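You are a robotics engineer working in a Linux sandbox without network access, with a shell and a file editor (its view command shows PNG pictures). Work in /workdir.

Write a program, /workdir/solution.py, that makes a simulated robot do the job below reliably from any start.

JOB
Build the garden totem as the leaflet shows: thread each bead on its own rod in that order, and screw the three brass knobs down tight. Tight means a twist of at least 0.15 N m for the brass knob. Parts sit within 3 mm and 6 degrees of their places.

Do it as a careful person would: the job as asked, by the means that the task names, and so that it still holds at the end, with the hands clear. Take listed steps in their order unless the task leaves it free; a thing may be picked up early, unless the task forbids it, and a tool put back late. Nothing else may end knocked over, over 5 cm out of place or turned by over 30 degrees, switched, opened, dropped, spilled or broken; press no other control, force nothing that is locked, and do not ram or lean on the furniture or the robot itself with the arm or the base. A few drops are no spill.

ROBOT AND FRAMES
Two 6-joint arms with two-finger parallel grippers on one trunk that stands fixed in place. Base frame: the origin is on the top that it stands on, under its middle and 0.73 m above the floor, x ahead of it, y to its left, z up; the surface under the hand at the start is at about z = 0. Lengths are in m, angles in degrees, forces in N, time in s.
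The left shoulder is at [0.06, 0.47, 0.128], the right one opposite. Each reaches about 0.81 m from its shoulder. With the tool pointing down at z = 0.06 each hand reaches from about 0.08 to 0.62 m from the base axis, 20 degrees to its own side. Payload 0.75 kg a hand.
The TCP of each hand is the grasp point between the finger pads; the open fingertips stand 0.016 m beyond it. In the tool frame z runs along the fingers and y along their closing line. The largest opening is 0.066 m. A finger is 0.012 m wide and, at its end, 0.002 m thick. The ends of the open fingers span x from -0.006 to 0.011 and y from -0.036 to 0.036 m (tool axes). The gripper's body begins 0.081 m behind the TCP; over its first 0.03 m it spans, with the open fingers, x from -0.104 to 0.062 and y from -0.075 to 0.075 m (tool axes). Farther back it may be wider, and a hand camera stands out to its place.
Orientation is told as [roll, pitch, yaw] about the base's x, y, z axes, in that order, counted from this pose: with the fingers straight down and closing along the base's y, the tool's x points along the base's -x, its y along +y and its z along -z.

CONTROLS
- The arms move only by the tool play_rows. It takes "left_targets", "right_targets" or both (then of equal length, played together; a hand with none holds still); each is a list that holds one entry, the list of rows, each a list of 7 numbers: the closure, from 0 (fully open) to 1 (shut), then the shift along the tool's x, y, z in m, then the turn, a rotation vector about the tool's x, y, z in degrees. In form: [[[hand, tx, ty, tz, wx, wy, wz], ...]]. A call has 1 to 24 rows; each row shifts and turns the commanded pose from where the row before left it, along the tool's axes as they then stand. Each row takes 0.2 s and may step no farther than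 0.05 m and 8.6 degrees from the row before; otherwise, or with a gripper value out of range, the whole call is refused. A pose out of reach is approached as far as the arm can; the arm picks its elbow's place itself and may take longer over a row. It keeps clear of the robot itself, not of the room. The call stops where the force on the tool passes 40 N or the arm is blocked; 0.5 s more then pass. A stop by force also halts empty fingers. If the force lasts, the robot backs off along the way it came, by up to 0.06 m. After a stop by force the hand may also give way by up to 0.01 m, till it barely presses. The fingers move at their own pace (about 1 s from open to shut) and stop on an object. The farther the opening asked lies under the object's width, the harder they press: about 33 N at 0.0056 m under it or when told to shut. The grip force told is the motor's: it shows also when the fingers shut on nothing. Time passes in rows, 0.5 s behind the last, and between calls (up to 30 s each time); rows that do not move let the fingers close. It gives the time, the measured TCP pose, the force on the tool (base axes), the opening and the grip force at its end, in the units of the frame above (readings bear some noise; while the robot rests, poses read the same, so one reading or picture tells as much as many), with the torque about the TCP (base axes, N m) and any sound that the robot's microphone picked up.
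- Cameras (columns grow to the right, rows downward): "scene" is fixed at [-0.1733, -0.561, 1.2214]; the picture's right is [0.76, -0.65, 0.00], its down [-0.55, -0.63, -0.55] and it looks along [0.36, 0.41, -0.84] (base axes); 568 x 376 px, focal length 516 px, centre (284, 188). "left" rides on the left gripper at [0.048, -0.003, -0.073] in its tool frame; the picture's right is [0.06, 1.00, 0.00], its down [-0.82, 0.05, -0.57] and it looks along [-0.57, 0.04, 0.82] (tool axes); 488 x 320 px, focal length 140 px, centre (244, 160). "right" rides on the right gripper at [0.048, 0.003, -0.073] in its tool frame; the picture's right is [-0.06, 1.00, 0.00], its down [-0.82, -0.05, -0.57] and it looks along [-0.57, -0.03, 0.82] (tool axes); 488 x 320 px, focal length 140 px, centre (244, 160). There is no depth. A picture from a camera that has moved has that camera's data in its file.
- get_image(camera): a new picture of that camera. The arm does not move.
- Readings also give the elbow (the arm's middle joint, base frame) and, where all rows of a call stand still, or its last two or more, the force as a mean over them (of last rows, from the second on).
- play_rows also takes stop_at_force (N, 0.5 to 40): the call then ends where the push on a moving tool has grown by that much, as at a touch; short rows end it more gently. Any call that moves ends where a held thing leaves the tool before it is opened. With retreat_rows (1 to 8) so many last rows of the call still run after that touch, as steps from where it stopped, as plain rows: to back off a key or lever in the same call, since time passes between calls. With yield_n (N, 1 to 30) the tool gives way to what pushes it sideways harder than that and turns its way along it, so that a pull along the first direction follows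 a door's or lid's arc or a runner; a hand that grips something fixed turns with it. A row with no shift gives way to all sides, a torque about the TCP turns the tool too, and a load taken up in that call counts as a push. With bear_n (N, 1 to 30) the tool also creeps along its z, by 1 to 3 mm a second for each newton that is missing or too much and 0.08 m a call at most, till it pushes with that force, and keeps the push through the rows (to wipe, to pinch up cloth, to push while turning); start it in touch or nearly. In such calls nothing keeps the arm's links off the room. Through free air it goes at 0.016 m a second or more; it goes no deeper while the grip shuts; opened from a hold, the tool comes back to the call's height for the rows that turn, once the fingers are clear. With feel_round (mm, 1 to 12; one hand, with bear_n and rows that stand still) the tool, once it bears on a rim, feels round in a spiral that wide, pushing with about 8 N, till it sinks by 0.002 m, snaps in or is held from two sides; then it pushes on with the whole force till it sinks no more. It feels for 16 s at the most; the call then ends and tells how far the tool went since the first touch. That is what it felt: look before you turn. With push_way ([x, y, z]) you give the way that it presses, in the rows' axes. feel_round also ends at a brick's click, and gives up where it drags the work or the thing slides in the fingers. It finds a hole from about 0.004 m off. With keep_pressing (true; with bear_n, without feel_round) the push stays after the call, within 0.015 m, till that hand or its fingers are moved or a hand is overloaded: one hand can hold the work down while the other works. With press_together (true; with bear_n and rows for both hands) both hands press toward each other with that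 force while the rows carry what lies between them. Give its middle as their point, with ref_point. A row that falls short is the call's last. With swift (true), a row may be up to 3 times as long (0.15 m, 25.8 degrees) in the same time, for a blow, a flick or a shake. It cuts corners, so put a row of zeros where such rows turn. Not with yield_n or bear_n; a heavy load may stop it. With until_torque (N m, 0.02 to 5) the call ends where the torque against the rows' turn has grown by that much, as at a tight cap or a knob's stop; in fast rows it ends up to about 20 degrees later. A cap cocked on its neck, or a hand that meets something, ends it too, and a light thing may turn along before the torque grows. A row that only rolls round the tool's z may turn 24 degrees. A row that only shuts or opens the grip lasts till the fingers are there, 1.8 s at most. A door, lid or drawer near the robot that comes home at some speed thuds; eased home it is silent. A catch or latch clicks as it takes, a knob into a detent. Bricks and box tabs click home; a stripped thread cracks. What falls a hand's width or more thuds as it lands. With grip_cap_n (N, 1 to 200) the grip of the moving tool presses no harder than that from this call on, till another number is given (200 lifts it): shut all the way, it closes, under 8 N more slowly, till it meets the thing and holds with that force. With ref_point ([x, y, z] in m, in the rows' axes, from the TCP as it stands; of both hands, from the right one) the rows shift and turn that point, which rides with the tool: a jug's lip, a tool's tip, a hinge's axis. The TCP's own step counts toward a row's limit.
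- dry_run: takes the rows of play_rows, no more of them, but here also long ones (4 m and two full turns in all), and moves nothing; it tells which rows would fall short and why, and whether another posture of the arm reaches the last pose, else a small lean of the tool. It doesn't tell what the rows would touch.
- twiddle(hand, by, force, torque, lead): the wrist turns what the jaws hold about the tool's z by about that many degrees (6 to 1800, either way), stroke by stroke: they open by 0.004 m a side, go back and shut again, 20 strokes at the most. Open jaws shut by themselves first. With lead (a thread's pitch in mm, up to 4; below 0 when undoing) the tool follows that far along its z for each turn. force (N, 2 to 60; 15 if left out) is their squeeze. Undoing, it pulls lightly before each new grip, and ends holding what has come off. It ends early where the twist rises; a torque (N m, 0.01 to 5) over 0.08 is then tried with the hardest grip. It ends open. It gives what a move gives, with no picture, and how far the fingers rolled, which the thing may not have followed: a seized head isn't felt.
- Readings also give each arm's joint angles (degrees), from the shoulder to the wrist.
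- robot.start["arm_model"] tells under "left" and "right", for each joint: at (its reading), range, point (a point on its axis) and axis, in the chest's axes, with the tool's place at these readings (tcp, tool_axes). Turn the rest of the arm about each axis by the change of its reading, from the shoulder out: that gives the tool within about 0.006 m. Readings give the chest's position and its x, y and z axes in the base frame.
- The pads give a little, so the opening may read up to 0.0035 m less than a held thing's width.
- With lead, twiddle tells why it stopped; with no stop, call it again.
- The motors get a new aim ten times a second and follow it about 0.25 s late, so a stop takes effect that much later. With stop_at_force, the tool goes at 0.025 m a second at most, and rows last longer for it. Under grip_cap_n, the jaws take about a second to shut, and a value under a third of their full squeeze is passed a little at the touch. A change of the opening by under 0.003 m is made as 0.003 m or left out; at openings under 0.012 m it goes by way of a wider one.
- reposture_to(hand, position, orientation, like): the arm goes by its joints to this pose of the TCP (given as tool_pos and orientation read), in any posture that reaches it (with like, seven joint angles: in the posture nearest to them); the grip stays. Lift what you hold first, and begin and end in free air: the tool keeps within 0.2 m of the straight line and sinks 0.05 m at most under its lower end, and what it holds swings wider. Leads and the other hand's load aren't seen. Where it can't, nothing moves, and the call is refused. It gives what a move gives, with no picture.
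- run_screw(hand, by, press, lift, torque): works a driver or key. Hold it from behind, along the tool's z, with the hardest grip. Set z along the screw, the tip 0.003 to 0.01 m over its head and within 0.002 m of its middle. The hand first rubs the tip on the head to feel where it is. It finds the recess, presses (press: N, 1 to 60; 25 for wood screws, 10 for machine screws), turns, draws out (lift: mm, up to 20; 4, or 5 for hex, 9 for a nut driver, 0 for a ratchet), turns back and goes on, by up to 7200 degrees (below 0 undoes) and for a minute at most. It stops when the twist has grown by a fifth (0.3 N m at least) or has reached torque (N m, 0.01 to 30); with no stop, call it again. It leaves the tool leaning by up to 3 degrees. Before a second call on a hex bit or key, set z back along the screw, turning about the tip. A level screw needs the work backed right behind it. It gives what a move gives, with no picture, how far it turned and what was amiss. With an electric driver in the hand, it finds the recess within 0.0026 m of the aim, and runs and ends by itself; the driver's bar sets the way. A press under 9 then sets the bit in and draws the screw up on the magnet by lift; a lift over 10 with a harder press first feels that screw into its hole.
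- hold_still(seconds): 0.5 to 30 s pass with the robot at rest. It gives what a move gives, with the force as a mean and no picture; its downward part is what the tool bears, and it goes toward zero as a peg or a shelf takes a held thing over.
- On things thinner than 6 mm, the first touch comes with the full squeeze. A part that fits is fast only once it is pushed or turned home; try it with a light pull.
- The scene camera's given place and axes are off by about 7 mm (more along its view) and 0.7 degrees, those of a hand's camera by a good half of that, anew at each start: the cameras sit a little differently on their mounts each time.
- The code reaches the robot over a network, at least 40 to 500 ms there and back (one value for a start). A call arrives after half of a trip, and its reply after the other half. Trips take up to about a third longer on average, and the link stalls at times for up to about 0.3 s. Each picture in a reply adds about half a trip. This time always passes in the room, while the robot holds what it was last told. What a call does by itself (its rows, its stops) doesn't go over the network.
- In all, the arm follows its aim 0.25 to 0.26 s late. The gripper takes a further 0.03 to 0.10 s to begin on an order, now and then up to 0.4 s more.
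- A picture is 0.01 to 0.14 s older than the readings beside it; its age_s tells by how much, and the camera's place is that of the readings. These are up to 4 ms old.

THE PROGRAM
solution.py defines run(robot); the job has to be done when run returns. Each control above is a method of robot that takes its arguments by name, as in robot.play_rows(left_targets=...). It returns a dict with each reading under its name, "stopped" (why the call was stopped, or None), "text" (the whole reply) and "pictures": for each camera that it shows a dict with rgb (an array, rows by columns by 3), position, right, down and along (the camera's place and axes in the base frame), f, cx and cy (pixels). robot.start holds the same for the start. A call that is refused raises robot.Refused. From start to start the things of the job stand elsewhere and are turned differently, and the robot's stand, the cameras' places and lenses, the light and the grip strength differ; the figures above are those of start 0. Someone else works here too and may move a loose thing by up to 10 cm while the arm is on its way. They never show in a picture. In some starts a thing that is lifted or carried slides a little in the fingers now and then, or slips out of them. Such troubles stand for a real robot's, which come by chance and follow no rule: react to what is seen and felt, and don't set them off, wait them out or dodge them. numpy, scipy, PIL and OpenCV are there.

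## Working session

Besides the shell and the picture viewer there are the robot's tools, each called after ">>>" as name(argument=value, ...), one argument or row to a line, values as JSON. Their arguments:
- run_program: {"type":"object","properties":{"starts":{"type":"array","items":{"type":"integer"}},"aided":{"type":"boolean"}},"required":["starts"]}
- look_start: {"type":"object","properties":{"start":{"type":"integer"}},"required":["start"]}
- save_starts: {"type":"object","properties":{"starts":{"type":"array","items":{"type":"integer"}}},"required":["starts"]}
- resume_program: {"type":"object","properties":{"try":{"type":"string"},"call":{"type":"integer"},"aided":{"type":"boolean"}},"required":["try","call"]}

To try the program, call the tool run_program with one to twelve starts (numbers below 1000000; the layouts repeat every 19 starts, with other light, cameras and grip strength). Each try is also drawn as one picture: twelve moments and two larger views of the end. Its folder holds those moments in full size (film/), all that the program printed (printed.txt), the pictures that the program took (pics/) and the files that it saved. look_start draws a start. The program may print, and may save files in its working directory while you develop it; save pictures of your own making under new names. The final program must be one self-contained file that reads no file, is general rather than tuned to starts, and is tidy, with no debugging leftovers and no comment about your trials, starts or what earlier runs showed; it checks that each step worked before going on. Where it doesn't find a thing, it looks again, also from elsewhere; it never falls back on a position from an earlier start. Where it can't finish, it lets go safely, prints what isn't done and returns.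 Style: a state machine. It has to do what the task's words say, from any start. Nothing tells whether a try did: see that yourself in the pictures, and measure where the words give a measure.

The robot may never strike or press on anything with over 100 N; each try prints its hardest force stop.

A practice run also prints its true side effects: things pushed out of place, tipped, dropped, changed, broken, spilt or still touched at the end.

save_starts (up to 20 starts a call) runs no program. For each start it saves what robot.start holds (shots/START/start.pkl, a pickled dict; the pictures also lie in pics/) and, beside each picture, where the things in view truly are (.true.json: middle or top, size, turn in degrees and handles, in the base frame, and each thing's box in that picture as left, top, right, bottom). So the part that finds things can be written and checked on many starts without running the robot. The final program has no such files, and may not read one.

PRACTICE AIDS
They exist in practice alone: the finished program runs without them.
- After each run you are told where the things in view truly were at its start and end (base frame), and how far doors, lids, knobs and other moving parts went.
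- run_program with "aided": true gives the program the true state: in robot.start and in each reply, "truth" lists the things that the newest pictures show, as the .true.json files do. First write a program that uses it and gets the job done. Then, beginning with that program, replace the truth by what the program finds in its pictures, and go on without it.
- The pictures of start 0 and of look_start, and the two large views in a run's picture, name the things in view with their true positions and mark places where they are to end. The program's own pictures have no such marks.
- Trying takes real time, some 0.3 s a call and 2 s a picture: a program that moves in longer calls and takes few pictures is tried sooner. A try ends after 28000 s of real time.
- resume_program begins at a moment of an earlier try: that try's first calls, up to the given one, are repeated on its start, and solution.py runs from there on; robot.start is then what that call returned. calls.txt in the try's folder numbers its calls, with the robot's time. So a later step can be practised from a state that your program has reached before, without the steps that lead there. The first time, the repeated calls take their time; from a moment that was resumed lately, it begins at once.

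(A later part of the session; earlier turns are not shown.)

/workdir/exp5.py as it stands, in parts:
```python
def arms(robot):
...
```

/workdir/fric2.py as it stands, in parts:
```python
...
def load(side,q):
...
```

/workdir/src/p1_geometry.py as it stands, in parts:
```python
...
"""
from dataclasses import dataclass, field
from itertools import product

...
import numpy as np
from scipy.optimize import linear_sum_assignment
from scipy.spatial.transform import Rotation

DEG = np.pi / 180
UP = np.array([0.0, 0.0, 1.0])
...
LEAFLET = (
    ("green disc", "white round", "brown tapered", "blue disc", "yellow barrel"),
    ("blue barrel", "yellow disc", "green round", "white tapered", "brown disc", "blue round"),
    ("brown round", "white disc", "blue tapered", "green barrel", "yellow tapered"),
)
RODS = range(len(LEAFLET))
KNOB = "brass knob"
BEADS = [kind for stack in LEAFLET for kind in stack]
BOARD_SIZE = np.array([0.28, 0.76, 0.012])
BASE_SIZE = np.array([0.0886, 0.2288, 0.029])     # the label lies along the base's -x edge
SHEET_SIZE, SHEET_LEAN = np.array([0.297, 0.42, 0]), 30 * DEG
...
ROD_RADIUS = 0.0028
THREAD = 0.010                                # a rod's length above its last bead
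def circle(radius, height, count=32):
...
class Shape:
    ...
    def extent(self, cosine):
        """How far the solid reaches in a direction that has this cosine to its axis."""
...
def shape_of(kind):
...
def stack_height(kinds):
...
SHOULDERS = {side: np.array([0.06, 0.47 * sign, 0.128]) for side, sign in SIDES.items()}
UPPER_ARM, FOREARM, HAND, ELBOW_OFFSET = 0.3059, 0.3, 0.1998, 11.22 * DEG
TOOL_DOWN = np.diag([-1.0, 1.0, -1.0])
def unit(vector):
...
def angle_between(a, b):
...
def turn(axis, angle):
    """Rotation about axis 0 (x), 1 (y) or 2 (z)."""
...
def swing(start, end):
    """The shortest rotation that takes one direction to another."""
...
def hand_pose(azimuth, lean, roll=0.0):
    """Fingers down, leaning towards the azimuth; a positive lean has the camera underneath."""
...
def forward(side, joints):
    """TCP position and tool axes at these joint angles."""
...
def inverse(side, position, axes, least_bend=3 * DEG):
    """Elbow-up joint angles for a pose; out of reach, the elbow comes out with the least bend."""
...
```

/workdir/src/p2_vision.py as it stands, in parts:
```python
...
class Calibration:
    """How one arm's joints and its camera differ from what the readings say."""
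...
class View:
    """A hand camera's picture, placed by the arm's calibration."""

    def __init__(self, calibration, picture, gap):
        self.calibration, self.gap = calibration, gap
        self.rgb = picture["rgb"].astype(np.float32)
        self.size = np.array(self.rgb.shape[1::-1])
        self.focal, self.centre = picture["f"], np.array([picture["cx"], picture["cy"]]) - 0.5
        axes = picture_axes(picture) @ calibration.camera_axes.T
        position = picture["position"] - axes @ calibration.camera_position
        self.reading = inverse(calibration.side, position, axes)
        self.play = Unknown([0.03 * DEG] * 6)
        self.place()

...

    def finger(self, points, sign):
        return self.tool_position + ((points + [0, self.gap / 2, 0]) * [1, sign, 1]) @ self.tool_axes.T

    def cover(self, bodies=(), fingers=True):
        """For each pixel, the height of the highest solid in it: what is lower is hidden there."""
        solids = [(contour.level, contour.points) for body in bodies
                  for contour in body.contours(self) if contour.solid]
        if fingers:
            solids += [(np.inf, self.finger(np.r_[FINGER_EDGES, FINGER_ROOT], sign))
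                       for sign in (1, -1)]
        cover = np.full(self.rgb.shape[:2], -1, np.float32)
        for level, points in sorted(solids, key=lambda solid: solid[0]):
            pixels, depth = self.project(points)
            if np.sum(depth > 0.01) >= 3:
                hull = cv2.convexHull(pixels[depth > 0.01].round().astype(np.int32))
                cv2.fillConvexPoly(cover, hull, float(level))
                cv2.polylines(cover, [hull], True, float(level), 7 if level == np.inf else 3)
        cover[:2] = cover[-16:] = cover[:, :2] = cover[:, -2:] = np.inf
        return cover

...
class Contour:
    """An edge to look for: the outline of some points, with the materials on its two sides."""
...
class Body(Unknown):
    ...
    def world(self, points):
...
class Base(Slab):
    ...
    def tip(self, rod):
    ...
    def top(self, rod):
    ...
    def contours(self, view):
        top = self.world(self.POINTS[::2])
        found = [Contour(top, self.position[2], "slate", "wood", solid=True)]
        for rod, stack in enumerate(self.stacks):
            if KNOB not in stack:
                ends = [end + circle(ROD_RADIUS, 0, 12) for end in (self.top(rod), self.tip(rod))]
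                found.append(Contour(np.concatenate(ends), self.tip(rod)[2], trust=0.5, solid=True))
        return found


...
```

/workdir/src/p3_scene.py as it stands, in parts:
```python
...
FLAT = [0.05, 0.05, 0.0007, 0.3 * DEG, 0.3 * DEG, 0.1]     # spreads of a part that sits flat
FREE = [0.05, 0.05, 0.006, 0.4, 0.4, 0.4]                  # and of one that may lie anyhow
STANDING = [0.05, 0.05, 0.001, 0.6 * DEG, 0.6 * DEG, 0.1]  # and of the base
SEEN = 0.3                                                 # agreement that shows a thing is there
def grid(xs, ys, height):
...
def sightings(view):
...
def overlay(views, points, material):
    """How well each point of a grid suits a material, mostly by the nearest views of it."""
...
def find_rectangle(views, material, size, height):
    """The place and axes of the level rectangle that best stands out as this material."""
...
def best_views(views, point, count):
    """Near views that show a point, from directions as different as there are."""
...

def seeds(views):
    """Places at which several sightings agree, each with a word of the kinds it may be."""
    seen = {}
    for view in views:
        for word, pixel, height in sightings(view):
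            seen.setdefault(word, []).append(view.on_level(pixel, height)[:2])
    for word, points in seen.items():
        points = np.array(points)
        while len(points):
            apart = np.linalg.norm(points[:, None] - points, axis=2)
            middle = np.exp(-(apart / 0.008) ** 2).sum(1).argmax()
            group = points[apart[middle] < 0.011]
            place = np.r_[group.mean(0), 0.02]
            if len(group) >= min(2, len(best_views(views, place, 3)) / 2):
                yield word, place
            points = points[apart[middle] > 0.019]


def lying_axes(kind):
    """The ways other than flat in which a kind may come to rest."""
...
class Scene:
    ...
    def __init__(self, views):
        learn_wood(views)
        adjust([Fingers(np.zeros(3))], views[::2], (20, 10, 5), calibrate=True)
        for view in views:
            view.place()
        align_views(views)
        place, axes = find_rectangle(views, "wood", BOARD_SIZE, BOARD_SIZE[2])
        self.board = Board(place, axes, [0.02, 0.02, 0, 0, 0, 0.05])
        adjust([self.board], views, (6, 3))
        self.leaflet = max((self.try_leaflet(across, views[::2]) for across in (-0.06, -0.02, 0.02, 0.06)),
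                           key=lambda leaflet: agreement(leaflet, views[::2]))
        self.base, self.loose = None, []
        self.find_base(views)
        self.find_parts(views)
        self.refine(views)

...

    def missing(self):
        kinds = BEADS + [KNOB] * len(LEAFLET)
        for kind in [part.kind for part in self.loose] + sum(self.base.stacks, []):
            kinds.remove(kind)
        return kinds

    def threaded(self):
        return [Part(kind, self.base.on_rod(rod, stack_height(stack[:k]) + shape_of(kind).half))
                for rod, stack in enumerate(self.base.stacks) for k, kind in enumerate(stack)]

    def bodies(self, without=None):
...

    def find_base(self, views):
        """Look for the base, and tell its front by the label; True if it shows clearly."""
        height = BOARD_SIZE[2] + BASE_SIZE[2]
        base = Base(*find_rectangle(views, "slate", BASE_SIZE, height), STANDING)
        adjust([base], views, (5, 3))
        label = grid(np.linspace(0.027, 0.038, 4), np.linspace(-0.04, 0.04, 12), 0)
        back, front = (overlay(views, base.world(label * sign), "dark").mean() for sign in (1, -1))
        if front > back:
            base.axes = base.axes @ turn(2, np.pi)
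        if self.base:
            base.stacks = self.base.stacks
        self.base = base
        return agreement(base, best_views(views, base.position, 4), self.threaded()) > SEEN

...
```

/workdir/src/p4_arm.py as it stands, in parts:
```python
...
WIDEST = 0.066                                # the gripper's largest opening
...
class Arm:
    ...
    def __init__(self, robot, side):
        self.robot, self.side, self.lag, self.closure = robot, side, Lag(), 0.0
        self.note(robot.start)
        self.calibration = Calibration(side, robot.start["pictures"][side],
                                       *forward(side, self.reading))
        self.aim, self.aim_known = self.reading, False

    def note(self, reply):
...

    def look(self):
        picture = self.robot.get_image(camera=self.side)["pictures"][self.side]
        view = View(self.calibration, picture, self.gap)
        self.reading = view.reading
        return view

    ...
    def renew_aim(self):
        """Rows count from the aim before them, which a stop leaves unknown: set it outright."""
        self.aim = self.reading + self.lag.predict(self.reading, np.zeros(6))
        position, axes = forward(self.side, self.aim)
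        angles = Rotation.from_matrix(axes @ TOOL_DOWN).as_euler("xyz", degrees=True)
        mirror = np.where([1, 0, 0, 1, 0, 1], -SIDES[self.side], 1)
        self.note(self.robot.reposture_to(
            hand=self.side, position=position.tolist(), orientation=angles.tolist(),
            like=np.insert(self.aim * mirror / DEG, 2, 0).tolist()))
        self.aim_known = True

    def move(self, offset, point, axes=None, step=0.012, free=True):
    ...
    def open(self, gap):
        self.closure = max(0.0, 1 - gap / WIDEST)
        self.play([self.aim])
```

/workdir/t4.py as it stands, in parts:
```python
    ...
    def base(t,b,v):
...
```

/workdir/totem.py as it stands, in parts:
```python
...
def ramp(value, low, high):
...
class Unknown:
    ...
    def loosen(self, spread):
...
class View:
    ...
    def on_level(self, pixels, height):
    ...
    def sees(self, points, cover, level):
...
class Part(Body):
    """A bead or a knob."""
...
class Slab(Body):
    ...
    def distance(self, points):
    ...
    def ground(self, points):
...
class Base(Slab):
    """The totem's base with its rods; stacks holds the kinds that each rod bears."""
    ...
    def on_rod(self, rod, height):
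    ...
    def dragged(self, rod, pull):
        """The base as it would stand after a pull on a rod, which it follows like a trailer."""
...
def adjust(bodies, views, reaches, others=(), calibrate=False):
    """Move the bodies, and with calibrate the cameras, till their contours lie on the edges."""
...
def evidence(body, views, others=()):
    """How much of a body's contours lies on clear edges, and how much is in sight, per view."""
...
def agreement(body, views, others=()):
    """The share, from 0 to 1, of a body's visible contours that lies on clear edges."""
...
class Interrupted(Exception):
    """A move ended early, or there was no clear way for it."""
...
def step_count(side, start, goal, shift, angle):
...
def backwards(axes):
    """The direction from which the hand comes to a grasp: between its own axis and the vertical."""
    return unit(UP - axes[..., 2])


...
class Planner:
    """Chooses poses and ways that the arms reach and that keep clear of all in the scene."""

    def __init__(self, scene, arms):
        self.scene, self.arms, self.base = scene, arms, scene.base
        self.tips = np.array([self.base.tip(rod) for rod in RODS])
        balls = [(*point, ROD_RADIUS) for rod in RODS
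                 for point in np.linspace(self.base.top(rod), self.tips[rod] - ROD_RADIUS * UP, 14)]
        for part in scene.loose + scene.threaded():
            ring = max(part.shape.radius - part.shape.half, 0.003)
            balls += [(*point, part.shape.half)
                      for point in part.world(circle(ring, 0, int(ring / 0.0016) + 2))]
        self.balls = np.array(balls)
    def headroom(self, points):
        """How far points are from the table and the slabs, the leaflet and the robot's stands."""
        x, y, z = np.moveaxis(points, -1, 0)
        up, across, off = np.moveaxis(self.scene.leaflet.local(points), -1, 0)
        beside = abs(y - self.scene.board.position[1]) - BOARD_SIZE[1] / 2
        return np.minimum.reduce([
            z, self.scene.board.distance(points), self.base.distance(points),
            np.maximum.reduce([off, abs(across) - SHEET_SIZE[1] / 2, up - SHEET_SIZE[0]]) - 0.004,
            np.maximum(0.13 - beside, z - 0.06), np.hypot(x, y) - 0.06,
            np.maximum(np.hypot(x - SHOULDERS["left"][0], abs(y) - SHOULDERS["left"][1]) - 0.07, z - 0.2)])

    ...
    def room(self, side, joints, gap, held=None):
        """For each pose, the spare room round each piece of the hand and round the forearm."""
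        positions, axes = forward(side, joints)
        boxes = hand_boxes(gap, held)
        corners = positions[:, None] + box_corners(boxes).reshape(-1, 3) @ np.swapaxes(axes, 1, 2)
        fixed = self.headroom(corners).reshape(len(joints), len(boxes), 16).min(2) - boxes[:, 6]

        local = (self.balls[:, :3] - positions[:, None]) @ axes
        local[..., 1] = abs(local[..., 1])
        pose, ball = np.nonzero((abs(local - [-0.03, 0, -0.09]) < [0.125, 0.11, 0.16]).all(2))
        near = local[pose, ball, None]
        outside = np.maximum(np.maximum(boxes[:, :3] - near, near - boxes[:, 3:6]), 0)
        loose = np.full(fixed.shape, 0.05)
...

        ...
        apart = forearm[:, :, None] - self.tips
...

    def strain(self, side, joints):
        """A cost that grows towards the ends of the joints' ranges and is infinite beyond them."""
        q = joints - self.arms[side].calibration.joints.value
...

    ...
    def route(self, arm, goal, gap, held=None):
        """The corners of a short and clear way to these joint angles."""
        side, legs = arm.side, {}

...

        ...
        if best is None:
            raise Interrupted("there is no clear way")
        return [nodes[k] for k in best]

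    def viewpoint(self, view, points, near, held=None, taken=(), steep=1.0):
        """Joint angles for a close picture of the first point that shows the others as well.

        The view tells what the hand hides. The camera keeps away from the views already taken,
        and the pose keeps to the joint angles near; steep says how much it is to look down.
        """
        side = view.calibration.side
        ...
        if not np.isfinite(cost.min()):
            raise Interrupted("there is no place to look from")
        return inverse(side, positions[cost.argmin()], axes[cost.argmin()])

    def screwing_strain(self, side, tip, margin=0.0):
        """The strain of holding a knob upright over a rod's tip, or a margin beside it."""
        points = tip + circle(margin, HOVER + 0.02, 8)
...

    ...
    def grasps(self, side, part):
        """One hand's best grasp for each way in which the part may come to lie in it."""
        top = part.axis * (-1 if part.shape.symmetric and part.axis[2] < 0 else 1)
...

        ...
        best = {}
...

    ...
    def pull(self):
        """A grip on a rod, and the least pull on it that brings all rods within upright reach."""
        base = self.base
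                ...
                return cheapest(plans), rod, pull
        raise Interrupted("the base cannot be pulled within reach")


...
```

```bash
cd /workdir && cp -r src src_old1 && python - <<'EOF'
import re
def sub(f,a,b,n=1):
    s=open(f).read()
    assert s.count(a)>=1,(f,a)
    assert n!=1 or s.count(a)==1,(f,a,s.count(a))
    open(f,'w').write(s.replace(a,b))
f='src/p1_geometry.py'
sub(f,'from dataclasses import dataclass, field\n','from copy import copy\nfrom dataclasses import dataclass\n')
sub(f,'from scipy.optimize import linear_sum_assignment\n','')
f='src/p2_vision.py'
sub(f,'''    def __init__(self, calibration, picture, gap):
        self.calibration, self.gap = calibration, gap
''','''    def __init__(self, calibration, picture, gap, load=None):
        self.calibration, self.gap, self.load = calibration, gap, load
''')
sub(f,'''    def finger(self, points, sign):
        return self.tool_position + ((points + [0, self.gap / 2, 0]) * [1, sign, 1]) @ self.tool_axes.T

    def cover(self, bodies=(), fingers=True):
''','''    def from_tool(self, points):
        return self.tool_position + points @ self.tool_axes.T

    def finger(self, points, sign):
        return self.from_tool((points + [0, self.gap / 2, 0]) * [1, sign, 1])

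    def cover(self, bodies=(), fingers=True):
''')
sub(f,'''                       for sign in (1, -1)]
        cover =''','''                       for sign in (1, -1)]
        if fingers and self.load:
            solids.append((np.inf, self.from_tool(self.load.world(self.load.shape.points))))
        cover =''')
sub(f,'''        top = self.world(self.POINTS[::2])
        found = [Contour(top, self.position[2], "slate", "wood", solid=True)]
        for rod, stack in enumerate(self.stacks):
            if KNOB not in stack:
                ends = [end + circle(ROD_RADIUS, 0, 12) for end in (self.top(rod), self.tip(rod))]
                found.append(Contour(np.concatenate(ends), self.tip(rod)[2], trust=0.5, solid=True))
        return found
''','''        top = Contour(self.world(self.POINTS[::2]), self.position[2], "slate", "wood", solid=True)
        return [top] + [Rod(self, rod).contours(view)[0] for rod in RODS
                        if KNOB not in self.stacks[rod]]


class Rod(Body):
    """The bare end of a rod, placed by its tip."""

    def __init__(self, base, rod, spread=np.zeros(6)):
        super().__init__(base.tip(rod), base.axes, spread)
        self.length = np.linalg.norm(base.tip(rod) - base.top(rod))

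    def contours(self, view):
        ends = np.r_[circle(ROD_RADIUS, 0, 12), circle(ROD_RADIUS, -self.length, 12)]
        return [Contour(self.world(ends), self.position[2], trust=0.5, solid=True)]
''')
f='src/p4_arm.py'
sub(f,'''        self.note(robot.start)
        self.calibration = Calibration(side, robot.start["pictures"][side],
                                       *forward(side, self.reading))
        self.aim, self.aim_known = self.reading, False
''','''        self.picture = self.note(robot.start)["pictures"][side]
        self.calibration = Calibration(side, self.picture, *forward(side, self.reading))
        self.aim, self.aim_known = self.reading, False
        self.load = None                      # the part that it holds, placed in the tool's axes
''')
sub(f,'''    def look(self):
        picture = self.robot.get_image(camera=self.side)["pictures"][self.side]
        view = View(self.calibration, picture, self.gap)
        self.reading = view.reading
''','''    def last_view(self):
        return View(self.calibration, self.picture, self.gap, self.load)

    def look(self):
        self.picture = self.robot.get_image(camera=self.side)["pictures"][self.side]
        view = self.last_view()
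        self.reading = view.reading
''')
sub(f,'''        self.note(self.robot.reposture_to(
            hand=self.side, position=position.tolist(), orientation=angles.tolist(),
            like=np.insert(self.aim * mirror / DEG, 2, 0).tolist()))
        self.aim_known = True
''','''        try:
            reply = self.note(self.robot.reposture_to(
                hand=self.side, position=position.tolist(), orientation=angles.tolist(),
                like=np.insert(self.aim * mirror / DEG, 2, 0).tolist()))
        except self.robot.Refused:
            reply = {"stopped": True}
        self.aim_known = not reply["stopped"]
        self.aim = self.aim if self.aim_known else self.reading
''')
sub(f,'''        self.closure = max(0.0, 1 - gap / WIDEST)
''','''        self.closure, self.load = max(0.0, 1 - gap / WIDEST), None
''')
EOF
grep -n "held" src/p5_plan.py | head -60
```

```text
22:def hand_boxes(gap, held=None):
24:    if held is None:
26:    low, high = held.position - held.shape.extent(-held.axis), held.position + held.shape.extent(held.axis)
40:def upright(held):
41:    """Hand axes that stand a held part upright, one for each azimuth."""
42:    return turn(2, AZIMUTHS[:, 0]) @ swing(TOOL_DOWN @ held.axis, UP) @ TOOL_DOWN
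47:    """A pose for one hand: the point held.position of the hand is to come to point."""
52:    held: Part = None
59:        return inverse(self.side, point - self.axes @ self.held.position, self.axes, 8 * DEG)
95:    def room(self, side, joints, gap, held=None):
98:        boxes = hand_boxes(gap, held)
125:    def assess(self, side, positions, axes, way_in, gap, cost, held=None, most=120):
136:                room = self.room(side, joints[batch], gap, held)
142:    def route(self, arm, goal, gap, held=None):
155:                room = self.room(side, np.linspace(nodes[a], nodes[b], int(steps) + 2), gap, held).min(1)
162:        ends = self.room(side, np.array(nodes[::4]), gap, held)
177:    def viewpoint(self, view, points, near, held=None, taken=(), steep=1.0):
189:        seen = view.sees(as_now, view.cover([in_room(held, view)] if held else []), 0)
196:        cost = self.assess(side, positions, axes, 0.0, view.gap + 0.01, cost, held)
210:    def mounting(self, side, held, rod):
211:        """The best pose in which to let a held part go on its rod."""
212:        slant, half = angle_between(held.axis, -UP), held.shape.half
214:        if held.kind == KNOB:
215:            true = slant < 6 * DEG and abs(held.position[0]) < 0.003
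224:        axes = np.tile(self.base.level @ upright(held), (len(falls), 1, 1))
226:        cost = self.assess(side, points - axes @ held.position, axes, hover - points,
227:                           2 * held.shape.radius + 0.008, cost)
228:        return Plan(cost.min(), side, axes[cost.argmin()], points[cost.argmin()], held, True)
244:    def relay(self, side, held, rod):
245:        """The best pose in which to stand a held part on the board, for a new grasp."""
246:        spots, spot_costs = self.spots(held.shape, side, rod)
247:        standing, gap = upright(held), 2 * held.shape.radius + 0.01
248:        slant = angle_between(held.axis, -UP)
253:        tops = axes @ held.axis
257:        points = (spots[:, None] + np.outer(held.shape.extent(-tops[:, 2]), UP)).reshape(-1, 3)
259:        points[:, 2] += np.maximum(0.0025 - self.tip_room(points - axes @ held.position, axes, gap), 0.0005)
260:        cost = self.assess(side, points - axes @ held.position, axes, BACK_OFF * backwards(axes), gap,
262:        return Plan(cost.min(), side, axes[cost.argmin()], points[cost.argmin()], held)
264:    def delivery(self, side, held, rod):
265:        return self.mounting(side, held, rod) or self.relay(side, held, rod)
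304:                plan.cost += self.delivery(plan.side, plan.held, rod).cost
319:            held = Part(KNOB, [0.003, 0, 0.005])
322:            positions, plans = point - axes @ held.position, []
326:                plans.append(Plan(cost.min(), side, axes[cost.argmin()], point, held))
336:def in_room(held, view):
337:    """A held part, which is kept in the tool's axes, at its place in the room when a view was taken."""
338:    part = Part(held.kind, view.tool_position + view.tool_axes @ held.position, view.tool_axes @ held.axis,
340:    part.held, part.frame = True, view.tool_axes
```

```bash
cd /workdir && cat > src/p5_plan.py <<'EOF'


# ---------------------------------------------------------------------------------------------
# Planning poses and ways
# ---------------------------------------------------------------------------------------------

JOINT_RANGE = np.array([[-75.3, -95, 20, -120, 20, -165], [75.3, 66, 144, 120, 123.5, 165]]) * DEG
WRIST_RANGE = 260 * DEG                       # of the wrist's bend and roll together
AZIMUTHS = np.arange(24)[:, None] * 15 * DEG
HOVER = 0.004                                 # a part's height over a rod before it goes on
BACK_OFF = 0.06                               # how far from a grasp the hand stops to look

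# Poses of the left hand, which the right hand mirrors: x, y, z, and azimuth and lean in degrees.
PARKED = (0.26, 0.45, 0.26, 0, 0)
TOUR = ((0.22, 0.30, 0.23, 0, 0), (0.39, 0.30, 0.23, 0, 0), (0.40, 0.12, 0.26, 0, 8),
        (0.26, 0.10, 0.26, 0, 0), (0.24, 0.14, 0.26, 35, 25), (0.28, 0.22, 0.23, 70, 35),
        (0.38, 0.18, 0.25, 105, 25), (0.40, 0.04, 0.26, 50, 20), (0.32, 0.30, 0.16, 60, 10),
        (0.22, 0.33, 0.14, -50, 10))

# Boxes round the hand, in millimetres along the tool's axes: from x, |y|, z, to x, |y|, z, and the
# room that each has to keep. For the fingers, y counts from the pad.
FINGER_BOXES = np.array([[-4, 0, 10, 10, 4, 16, 1], [-8, 0, 0, 13, 8, 10, 2],
                         [-14, 0, -16, 16, 15, 0, 4], [-25, 0, -45, 21, 30, -16, 5],
                         [-30, 0, -80, 22, 38, -45, 5]]) / 1000
BODY_BOXES = np.array([[-37, 0, -105, 37, 40, -80, 6], [-37, 40, -105, 37, 78, -75, 7],
                       [37, 0, -115, 68, 25, -62, 7], [-122, 0, -145, 40, 35, -92, 8],
                       [-45, 0, -245, 45, 45, -145, 10]]) / 1000


def station(side, x, y, z, azimuth, lean):
    sign = SIDES[side]
    return inverse(side, np.array([x, sign * y, z]), hand_pose(-sign * azimuth * DEG, lean * DEG))


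def hand_boxes(gap, load=None):
    boxes = np.r_[FINGER_BOXES + np.array([0, 1, 0, 0, 1, 0, 0]) * gap / 2, BODY_BOXES]
    if load is None:
        return boxes
    low, high = (load.position + sign * load.shape.extent(sign * load.axis) for sign in (-1, 1))
    return np.r_[boxes, [[low[0], 0, low[2], *high, 0.002]]]


def box_corners(boxes):
    picks = np.array(list(product((0, 3), (1, 4), (2, 5))))
    return np.concatenate([boxes[:, picks], boxes[:, picks] * [1, -1, 1]], 1)


def backwards(axes):
    """The direction from which the hand comes to a grasp: between its own axis and the vertical."""
    return unit(UP - axes[..., 2])


def upright(load):
    """Hand axes that stand a held part upright, one for each azimuth."""
    return turn(2, AZIMUTHS[:, 0]) @ swing(TOOL_DOWN @ load.axis, UP) @ TOOL_DOWN


@dataclass
class Plan:
    """A pose for one hand, with a part that it holds or is to hold at a point in the room."""
    cost: float
    side: str = None
    axes: np.ndarray = None
    point: np.ndarray = None
    load: Part = None
    gap: float = None         # the opening for which there is room
    on_rod: bool = False

    def __bool__(self):
        return bool(np.isfinite(self.cost))

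    def joints(self, point):
        return inverse(self.side, point - self.axes @ self.load.position, self.axes, 8 * DEG)

    @property
    def way_out(self):
        return BACK_OFF * backwards(self.axes)


def cheapest(plans):
    return min(plans, key=lambda plan: plan.cost, default=Plan(np.inf))


class Planner:
    """Chooses poses and ways that the arms reach and that keep clear of all in the scene.

    In a tight place, slack gives up that much of the room that is otherwise kept.
    """

    def __init__(self, scene, arms, slack=0.0):
        self.scene, self.arms, self.base, self.slack = scene, arms, scene.base, slack
        self.tips = np.array([self.base.tip(rod) for rod in RODS])
        balls = [(*point, ROD_RADIUS) for rod in RODS
                 for point in np.linspace(self.base.top(rod), self.tips[rod] - ROD_RADIUS * UP, 14)]
        for part in scene.loose + scene.threaded():
            ring = max(part.shape.radius - part.shape.half, 0.003)
            balls += [(*point, part.shape.half)
                      for point in part.world(circle(ring, 0, int(ring / 0.0016) + 2))]
        self.balls = np.array(balls)

    def opening(self, part, spare):
        return min(WIDEST, 2 * part.shape.radius + max(spare - 2 * self.slack, 0.008))

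    def headroom(self, points):
        """How far points are from the table and the slabs, the leaflet and the robot's stands."""
        x, y, z = np.moveaxis(points, -1, 0)
        up, across, off = np.moveaxis(self.scene.leaflet.local(points), -1, 0)
        sheet = np.maximum.reduce([off, abs(across) - SHEET_SIZE[1] / 2, up - SHEET_SIZE[0]])
        beside = abs(y - self.scene.board.position[1]) - BOARD_SIZE[1] / 2
        shoulder = np.hypot(x - SHOULDERS["left"][0], abs(y) - SHOULDERS["left"][1])
        return np.minimum.reduce([
            z, self.scene.board.distance(points), self.base.distance(points), sheet - 0.004,
            np.maximum(0.13 - beside, z - 0.06), np.hypot(x, y) - 0.06,
            np.maximum(shoulder - 0.07, z - 0.2)])

    def tip_room(self, positions, axes, gap):
        corners = box_corners(hand_boxes(gap)[:1])[0]
        return self.headroom(positions[..., None, :] + corners @ np.swapaxes(axes, -1, -2)).min(-1)

    def room(self, side, joints, gap, load=None):
        """For each pose, the spare room round each piece of the hand and round the forearm."""
        positions, axes = forward(side, joints)
        boxes = hand_boxes(gap, load)
        corners = positions[:, None] + box_corners(boxes).reshape(-1, 3) @ np.swapaxes(axes, 1, 2)
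        fixed = self.headroom(corners).reshape(len(joints), len(boxes), 16).min(2)

        local = (self.balls[:, :3] - positions[:, None]) @ axes
        local[..., 1] = abs(local[..., 1])
        pose, ball = np.nonzero((abs(local - [-0.03, 0, -0.09]) < [0.125, 0.11, 0.16]).all(2))
        near = local[pose, ball, None]
        outside = np.maximum(np.maximum(boxes[:, :3] - near, near - boxes[:, 3:6]), 0)
        loose = np.full(fixed.shape, 0.06)
        np.minimum.at(loose, pose, np.linalg.norm(outside, axis=2) - self.balls[ball, 3:])

        wrists = positions - HAND * axes[..., 2]
        along = (turn(2, joints[:, 0]) @ turn(1, joints[:, 1] + joints[:, 2]))[..., 2]
        apart = np.linspace(wrists, wrists - FOREARM * along, 11)[:, :, None] - self.tips
        apart[..., 2] = np.maximum(apart[..., 2], 0)
        rods = np.linalg.norm(apart, axis=3).min((0, 2)) - 0.055
        return np.c_[fixed - boxes[:, 6], loose - boxes[:, 6], rods] + self.slack

    def strain(self, side, joints):
        """A cost that grows towards the ends of the joints' ranges and is infinite beyond them."""
        q, elbow = joints - self.arms[side].calibration.joints.value, joints[..., 2]
        inside = ((q > JOINT_RANGE[0]) & (q < JOINT_RANGE[1])).all(-1)
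        inside &= (q[..., 4] + abs(q[..., 5]) < WRIST_RANGE) & (elbow > JOINT_RANGE[0, 2])
        cost = 0.5 * np.exp((JOINT_RANGE[0, 2] - elbow) / (10 * DEG))
        return np.where(inside, cost + 0.03 * q[..., 5] ** 2 + 0.1 * q[..., 3] ** 2, np.inf)

    def assess(self, side, positions, axes, way_out, gap, cost, load=None, most=120):
        """Add the costs of poses, and of the way out of them, to what they cost so far."""
        stops = [inverse(side, positions + share * way_out, axes) for share in (0, 0.5, 1)]
        cost = cost + np.maximum(self.strain(side, stops[0]), self.strain(side, stops[2]))
        order = np.argsort(cost)[:np.isfinite(cost).sum()]
        for first in range(0, len(order), most):
            batch = order[first:first + most]
            if cost[batch[0]] > cost[order[:first]].min(initial=np.inf) + 1:
                cost[order[first:]] = np.inf
                break
            for joints in stops if np.any(way_out) else stops[:1]:
                room = self.room(side, joints[batch], gap, load)
                crowding = 0.15 * np.exp(-np.maximum(room, 0) / 0.004).sum(1)
                cost[batch] += np.where(room.min(1, initial=1) < 0, np.inf, crowding)
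                batch = batch[np.isfinite(cost[batch])]
        return cost

    def route(self, arm, goal):
        """The corners of a short and clear way to these joint angles."""
        side, legs = arm.side, {}

        def lifts(joints):
            position, axes = forward(side, joints)
            low, high = (position + UP * max(level - position[2], 0.02) for level in (0.13, 0.25))
            inward = high + 0.2 * (SHOULDERS[side] - position) * [1, 1, 0] + 0.02 * UP
            return list(inverse(side, np.array([low, high, inward]), axes, 15 * DEG))

        def leg(a, b):
            if (a, b) not in legs:
                steps = step_count(side, nodes[a], nodes[b], 0.015, 7 * DEG)
                path = np.linspace(nodes[a], nodes[b], int(steps) + 2)
                room = self.room(side, path, arm.gap, arm.load).min(1)
                cost = 0.15 + 0.02 * steps + np.exp(-room / 0.004)[1:-1].sum()
                legs[a, b] = cost if room.min() > min(ends.min(), 0) - 0.002 else np.inf
            return legs[a, b]

        nodes = [arm.joints, *lifts(arm.joints), goal, *lifts(goal), station(side, *PARKED)]
        ends = self.room(side, np.array([arm.joints, goal]), arm.gap, arm.load)
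        usable = np.isfinite(self.strain(side, np.array(nodes)))
        ways = ([], [1], [2], [1, 2], [3], [1, 3])
        best, best_cost = None, np.inf
        for hub, out, back in product(([], [8]), ways, ways):
            vias = out + hub + [via + 4 for via in back[::-1]]
            cost = 0 if usable[vias].all() else np.inf
            for a, b in zip([0] + vias, vias + [4]):
                cost += leg(a, b) if cost + 0.15 + len(hub) < best_cost else np.inf
            if cost < best_cost:
                best, best_cost = vias + [4], cost
        if best is None:
            raise Interrupted("there is no clear way")
        return [nodes[k] for k in best]

    def viewpoint(self, arm, points, near, taken=(), steep=1.0):
        """Joint angles for a close picture of the first point that shows the others as well.

        The camera keeps away from the views already taken, and the pose keeps to the joint angles
        near; steep says how much it is to look from above.
        """
        poses = hand_pose(AZIMUTHS, np.array([-12, 0, 15, 30]) * DEG).reshape(-1, 3, 3)
        spots = np.array(list(product((-70, -35, 0, 35), (-50, 0, 50), (40, 65, 110)))) / 1000
        positions = points[0] - (spots @ np.swapaxes(poses, 1, 2)).reshape(-1, 3)
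        axes, view = np.repeat(poses, len(spots), 0), arm.last_view()
        seen = view.sees(view.from_tool((points - positions[:, None]) @ axes), view.bare, 0)
        sight = positions + axes @ arm.calibration.camera_position - points[0]
        cost = (4 * (1 - seen.mean(1)) + np.linalg.norm(sight, axis=1) / 0.07
                + steep * angle_between(sight, UP)
                + 0.6 * np.linalg.norm(inverse(arm.side, positions, axes) - near, axis=1))
        for other in taken:
            cost += 3 * np.exp(-angle_between(sight, other.position - points[0]) / 0.5)
        cost[~seen[:, 0] | (positions[:, 2] < 0.06)] = np.inf
        cost = self.assess(arm.side, positions, axes, 0.0, arm.gap + 0.01, cost, arm.load)
        if not np.isfinite(cost.min()):
            raise Interrupted("there is no place to look from")
        return inverse(arm.side, positions[cost.argmin()], axes[cost.argmin()])

    def screwing_strain(self, side, tip, margin=0.0):
        """The strain of holding a knob upright over a rod's tip, or a margin beside it."""
        points = tip + circle(margin, HOVER + 0.02, 8)
        return self.strain(side, inverse(side, points, hand_pose(-SIDES[side], 0))).max()

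    def screwing_side(self, rod):
        side = min(SIDES, key=lambda side: self.screwing_strain(side, self.tips[rod]))
        return side if np.isfinite(self.screwing_strain(side, self.tips[rod])) else None

    def mounting(self, side, load, rod):
        """The best pose in which to let a held part go on its rod."""
        slant, half, top = angle_between(load.axis, -UP), load.shape.half, self.base.top(rod)
        if load.kind == KNOB:
            true = slant < 6 * DEG and abs(load.position[0]) < 0.003
            falls, allowed = np.array([THREAD]), true and side == self.screwing_side(rod)
        else:
            highest = max(np.linalg.norm(self.tips[rod] - top) - 0.02, 0.003)
            falls = np.minimum([0.003, 0.018, 0.03, 0.04, 0.05, 0.057, 0.064], highest)
            allowed = slant < 38 * DEG
        if not allowed:
            return Plan(np.inf)
        axes = np.tile(self.base.level @ upright(load), (len(falls), 1, 1))
        falls = np.repeat(falls, len(AZIMUTHS))
        points = top + np.outer(falls + half, self.base.axes[:, 2])
        positions, gap = points - axes @ load.position, self.opening(load, 0.009)
        detour = np.linalg.norm(inverse(side, positions, axes) - self.arms[side].joints, axis=1)
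        cost = self.assess(side, positions, axes, self.tips[rod] + (HOVER + half) * UP - points, gap,
                           (falls / 0.06) ** 2 + (slant / (25 * DEG)) ** 2 + 0.15 * detour)
        return Plan(cost.min(), side, axes[cost.argmin()], points[cost.argmin()], load, gap, True)

    def spots(self, shape, side, rod):
        """Free places on the board in this arm's reach, and how badly each suits the rod's arm."""
        board, balls = self.scene.board, self.balls
        points = grid(np.arange(0.14, 0.52, 0.02), np.arange(-0.4, 0.41, 0.02), board.position[2])
        points = points.reshape(-1, 3)
        free = (np.linalg.norm(points[:, None, :2] - balls[:, :2], axis=2) - balls[:, 3]).min(1)
        free = np.minimum(free, -self.base.inside(points) - 0.02) - shape.radius
        reach, next_reach = (np.linalg.norm((points - SHOULDERS[arm])[:, :2], axis=1)
                             for arm in (side, self.screwing_side(rod) or side))
        cost = (2 * np.exp(-free / 0.02) + 9 * ramp(next_reach, 0.52, 0.62)
                + ramp(reach, 0.45, 0.7) + ramp(-reach, -0.32, -0.2))
        cost[(np.minimum(free, board.inside(points) - shape.radius) < 0.012) | (reach > 0.68)] = np.inf
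        best = np.argsort(cost)[:60:2]
        return points[best], cost[best]

    def relay(self, side, load, rod):
        """The best pose in which to stand a held part on the board, for a new grasp."""
        spots, spot_costs = self.spots(load.shape, side, rod)
        standing, gap = upright(load), self.opening(load, 0.01)
        slant = angle_between(load.axis, -UP)
        tilts = np.unique(np.minimum(np.array([0, 10, 20, 30, 50, 80, 180]) * DEG, slant))
        eases = np.outer(tilts, unit(np.cross(standing[..., 2], -UP))).reshape(-1, 3)
        axes = Rotation.from_rotvec(eases).as_matrix() @ np.tile(standing, (len(tilts), 1, 1))
        axes = axes[axes[:, 2, 2] < -np.cos(55 * DEG)]
        tops = axes @ load.axis
        tilts = angle_between(tops, UP)
        towards = unit((SHOULDERS[side] - spots) * [1, 1, 0]) @ unit(tops * [1, 1, 0]).T
        cost = spot_costs[:, None] + np.where(tilts < 31 * DEG, tilts / (15 * DEG), 4.5 - towards)
        points = (spots[:, None] + np.outer(load.shape.extent(-tops[:, 2]), UP)).reshape(-1, 3)
        axes = np.tile(axes, (len(spots), 1, 1))
        clear = self.tip_room(points - axes @ load.position, axes, gap)
        points[:, 2] += np.maximum(0.0025 - clear, 0.0005)
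        cost = self.assess(side, points - axes @ load.position, axes, BACK_OFF * backwards(axes),
                           gap, cost.ravel() + 3)
        return Plan(cost.min(), side, axes[cost.argmin()], points[cost.argmin()], load, gap)

    def delivery(self, side, load, rod):
        return self.mounting(side, load, rod) or self.relay(side, load, rod)

    def grasps(self, side, part):
        """One hand's best grasp for each way in which the part may come to lie in it."""
        top = part.axis * (-1 if part.shape.symmetric and part.axis[2] < 0 else 1)
        poses = hand_pose(AZIMUTHS, np.arange(-140, 141, 7) * DEG).reshape(-1, 3, 3)
        axes = turn(2, np.arctan2(top[1], top[0])) @ turn(1, angle_between(top, UP)) @ poses
        axes = np.r_[axes, poses] if part.tilt > 8 * DEG else axes
        axes = axes[axes[:, 2, 2] < -np.cos(52 * DEG)]
        tops = top @ axes
        tops *= np.where(part.shape.symmetric & (tops[:, 2:] > 0), -1, 1)

        offsets = np.outer(np.linspace(0.004, 0.0135, 11), UP)
        offsets = offsets[5:] if part.kind == KNOB else offsets + [0.003, 0, 0]
        gap, places = self.opening(part, 0.018), part.position - offsets @ np.swapaxes(axes, 1, 2)
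        clear = np.minimum(*(self.tip_room(places, axes[:, None], width)
                             for width in (gap, 2 * part.shape.radius)))
        clear = clear + self.slack > min(part.shape.half / 4, 0.003)
        offsets = offsets[clear.argmax(1)]
        cost = (np.where(clear.any(1), 0, np.inf) + 0.7 * ramp(offsets[:, 2], 0.009, 0.0135)
                + 6 * abs(tops[:, 1]) + abs(axes[:, 2, 1]) + 0.8 * angle_between(tops, -UP)
                + 0.3 * (1 + axes[:, 2, 2]))
        positions = part.position - (axes @ offsets[..., None])[..., 0]
        cost = self.assess(side, positions, axes, BACK_OFF * backwards(axes), gap, cost, most=400)
        best = {}
        for k in np.argsort(cost)[:np.isfinite(cost).sum()]:
            best.setdefault(tuple((tops[k] * 9).round()), k)
        return [Plan(cost[k], side, axes[k], part.position, Part(part.kind, offsets[k], tops[k]), gap)
                for k in best.values()]

    def grasp(self, part, rod, shunned=()):
        """The grasp that gets a part best to its rod; it differs from shunned ones if it can."""
        plans = [plan for side in SIDES for plan in self.grasps(side, part)]
        for plan, other in product(plans, shunned):
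            plan.cost += 2 * np.exp(-np.linalg.norm(plan.axes - other.axes) / 0.4
                                    - np.linalg.norm(plan.point - other.point) / 0.03)
        best = Plan(np.inf)
        for plan in sorted(plans, key=lambda plan: plan.cost)[:18]:
            if plan.cost < best.cost:
                plan.cost += self.delivery(plan.side, plan.load, rod).cost
                best = cheapest([best, plan])
        return best

    def pull(self):
        """A grip on a rod, and the least pull on it that brings all rods within upright reach."""
        base, load = self.base, Part(KNOB, [0.003, 0, 0.005])
        loose = self.balls[base.inside(self.balls[:, :3]) < 0]
        axes = hand_pose(AZIMUTHS, np.array([25, 35, 43, 50]) * DEG).reshape(-1, 3, 3)
        for length, rod, azimuth in product(np.arange(0.01, 0.13, 0.01), (0, 2), AZIMUTHS[:, 0]):
            pull, lever = length * turn(2, azimuth)[:, 0], base.on_rod(rod, 0) - base.position
            moved, point = base.dragged(rod, pull), base.top(rod) + 0.022 * UP
            if (unit(pull) @ unit(lever) < -0.1 or point[2] > self.tips[rod, 2] - 0.015
                    or (moved.inside(loose[:, :3]) > -loose[:, 3] - 0.004).any()
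                    or not all(any(np.isfinite(self.screwing_strain(side, moved.tip(k), 0.008))
                                   for side in SIDES) for k in RODS)):
                continue
            positions, plans = point - axes @ load.position, []
            for side in SIDES:
                cost = self.assess(side, positions, axes, BACK_OFF * backwards(axes), 0.024,
                                   self.strain(side, inverse(side, positions + 1.2 * pull, axes)))
                plans.append(Plan(cost.min(), side, axes[cost.argmin()], point, load, 0.024))
            if cheapest(plans):
                return cheapest(plans), rod, pull
        raise Interrupted("the base cannot be pulled within reach")
EOF
python - <<'EOF'
def sub(f,a,b,n=1):
    s=open(f).read()
    assert s.count(a)==1,(f,a,s.count(a))
    open(f,'w').write(s.replace(a,b))
f='/workdir/src/p3_scene.py'
s=open(f).read()
i=s.index('    def find_base(self, views):')
s=s[:i]+'''    def ground(self, point):
        return max(self.board.ground(point), self.base.ground(point))

    def find_base(self, views):
        """Look for the base, and tell its front by the label."""
        height = BOARD_SIZE[2] + BASE_SIZE[2]
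        base = Base(*find_rectangle(views, "slate", BASE_SIZE, height), STANDING)
        adjust([base], views, (5, 3))
        label = grid(np.linspace(0.027, 0.038, 4), np.linspace(-0.04, 0.04, 12), 0)
        back, front = (overlay(views, base.world(label * sign), "dark").mean() for sign in (1, -1))
        if front > back:
            base.axes = base.axes @ turn(2, np.pi)
        if self.base:
            base.stacks = self.base.stacks
        self.base = base

    def follow_base(self, views):
        """Fit the base anew from where it stood; False, and no change, if it is not found there."""
        before, self.base = self.base, copy(self.base)
        self.base.loosen(STANDING)
        for reaches in ((9, 5), (3, 2)):
            adjust([self.base], views, reaches, self.threaded() + self.loose)
        found = agreement(self.base, views, self.threaded() + self.loose) > SEEN
        self.base = self.base if found else before
        return found

    def follow_rod(self, rod, view):
        """Move the base by the little that brings a rod's end to where a close view shows it."""
        end = Rod(self.base, rod, [0.002, 0.002, 0.0002, 0, 0, 0])
        adjust([end], [view], (3, 2), self.threaded())
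        self.base.position = self.base.position + end.position - self.base.tip(rod)
        return agreement(end, [view], self.threaded()) > SEEN / 2

    def topmost(self, rod, views):
        """The part that a rod should bear last, as the views show it; None if they do not."""
        part = self.threaded([rod])[-1]
        part.loosen([0.001, 0.001, 0.004, 0, 0, 0])
        others = self.threaded([other for other in RODS if other != rod])
        adjust([part], views, (8, 4, 2), others)
        return part if agreement(part, views, others) > SEEN else None

    def try_part(self, kind, place, axis, views, reaches=(4, 3, 2)):
        """Fit one kind at a place; gives the length of contour that speaks for it, and the part."""
        part, others = Part(kind, place, axis, FREE), self.threaded()
        part.position[2] = self.ground(place) + part.shape.extent(-axis[2])
        adjust([part], views, reaches, others)
        clearance = part.position[2] - part.shape.extent(-part.axis[2])
        if (not -0.006 < clearance < max(self.ground(place), BOARD_SIZE[2]) + 0.008
                or np.hypot(*part.value[:2]) > 0.02):
            return 0.0, part
        confirmed, in_sight = evidence(part, views, others)
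        return confirmed - 0.2 * in_sight, part

    def find_parts(self, views, lying=True):
        """Look for the kinds that are missing, and take the best fits as loose parts."""
        wanted, tried = self.missing(), []

        def overlaps(place, radius):
            return any(np.hypot(*(place - part.position)[:2]) < 0.7 * (radius + part.shape.radius)
                       for part in self.loose)

        places = [(word, place, best_views(views, place, 3)) for word, place in seeds(views, self.base)
                  if self.leaflet.local(place)[2] > 0 or abs(self.leaflet.local(place)[1]) > 0.22]
        for upright, enough in ((True, 0.07), (False, 0.005))[:1 + lying]:
            for (word, place, near), kind in product(places, sorted(set(wanted))):
                suits = word in kind.replace("brass", "yellow")
                if suits and near and not overlaps(place, 0.005):
                    tried += [self.try_part(kind, place, axis, near)
                              for axis in ([UP] if upright else lying_axes(kind))]
            for score, part in sorted(tried, key=lambda trial: -trial[0]):
                mistaken = any(kind == part.kind and np.linalg.norm(place - part.position) < 0.01
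                               for kind, place in self.mistakes) and score < 0.05
                if (score > enough and part.kind in wanted and not mistaken
                        and not overlaps(part.position, part.shape.radius)):
                    wanted.remove(part.kind)
                    self.loose.append(part)
                    self.settle(part, best_views(views, part.position, 5))

    def settle(self, part, views, reaches=(3, 2)):
        """Set a part flat on what it stands on if it is nearly so, and fit it again."""
        edge = min(abs(slab.inside(part.position)) for slab in (self.board, self.base))
        flat = part.tilt < (25 if edge > part.shape.radius else 8) * DEG
        if flat:
            part.axes = np.eye(3)
            part.position = np.r_[part.position[:2], self.ground(part.position) + part.shape.half]
        part.loosen(FLAT if flat else FREE)
        adjust([part], views, reaches, self.bodies(without=part))

    def follow_part(self, part, views):
        """Fit a loose part anew from where it lay; False, and no change, if it is not found there."""
        before = copy(part)
        part.loosen(FLAT if part.tilt < 2 * DEG else [0.05, 0.05, 0.001, 0.05, 0.05, 0.05])
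        adjust([part], views, (8, 4, 2), self.bodies(without=part))
        found = agreement(part, views, self.bodies(without=part)) > SEEN
        if not found:
            part.position, part.axes = before.position, before.axes
        return found

    def recognise(self, part, views):
        """Learn from close views how a part lies; if it is not there, it is loose no more."""
        score, best = max((self.try_part(part.kind, part.position, axis, views, (8, 4, 2))
                           for axis in [UP, part.axis, *lying_axes(part.kind)]),
                          key=lambda trial: trial[0])
        if score < 0.01:
            self.loose.remove(part)
            self.mistakes.append((part.kind, part.position))
            return False
        part.position, part.axes = best.position, best.axes
        self.settle(part, views)
        return True

    def in_doubt(self, part, views):
        """Whether views that should show a loose part well fail to."""
        views, others, trial = best_views(views, part.position, 3), self.bodies(part), copy(part)
        if evidence(part, views, others)[1] < 4 * part.shape.radius:
            return False
        trial.loosen([0.004, 0.004, 0.001, 0, 0, 0])
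        adjust([trial], views, (4, 2), others)
        return agreement(trial, views, others) < SEEN / 2

    def review(self, views, thorough=False):
        """Look for the parts that are missing or not where they were; True if any was found."""
        doubted = [part for part in self.loose if self.in_doubt(part, views)]
        self.loose = [part for part in self.loose if part not in doubted]
        count = len(self.loose)
        if self.missing():
            self.find_parts(views, lying=thorough)
        found = len(self.loose) > count
        for part in doubted:
            self.loose += [part] if part.kind in self.missing() else []
        return found

    def missing_count(self):
        pass
'''
s=s.replace('''
    def missing_count(self):
        pass
''','')
open(f,'w').write(s)
sub(f,'''        self.base, self.loose = None, []
''','''        self.base, self.loose, self.mistakes = None, [], []
''')
sub(f,'''    def missing(self):
        kinds = BEADS + [KNOB] * len(LEAFLET)
        for kind in [part.kind for part in self.loose] + sum(self.base.stacks, []):
            kinds.remove(kind)
        return kinds

    def threaded(self):
        return [Part(kind, self.base.on_rod(rod, stack_height(stack[:k]) + shape_of(kind).half))
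                for rod, stack in enumerate(self.base.stacks) for k, kind in enumerate(stack)]
''','''    def missing(self):
        kinds = Counter(BEADS + [KNOB] * len(LEAFLET))
        kinds -= Counter([part.kind for part in self.loose] + sum(self.base.stacks, []))
        return list(kinds.elements())

    def threaded(self, rods=RODS):
        stacks = self.base.stacks
        return [Part(kind, self.base.on_rod(rod, stack_height(stacks[rod][:k]) + shape_of(kind).half))
                for rod in rods for k, kind in enumerate(stacks[rod])]
''')
sub(f,'''def seeds(views):
    """Places at which several sightings agree, each with a word of the kinds it may be."""
    seen = {}
    for view in views:
        for word, pixel, height in sightings(view):
            seen''','''def seeds(views, base):
    """Places at which several sightings agree, each with a word of the kinds it may be."""
    seen = {}
    for view in views:
        for word, pixel, height in sightings(view):
            height += BASE_SIZE[2] * (base.inside(view.on_level(pixel, height + BASE_SIZE[2])) > 0)
            seen''')
sub('/workdir/src/p1_geometry.py','from copy import copy\n','from collections import Counter\nfrom copy import copy\n')
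EOF
```

```text
(no output)
```

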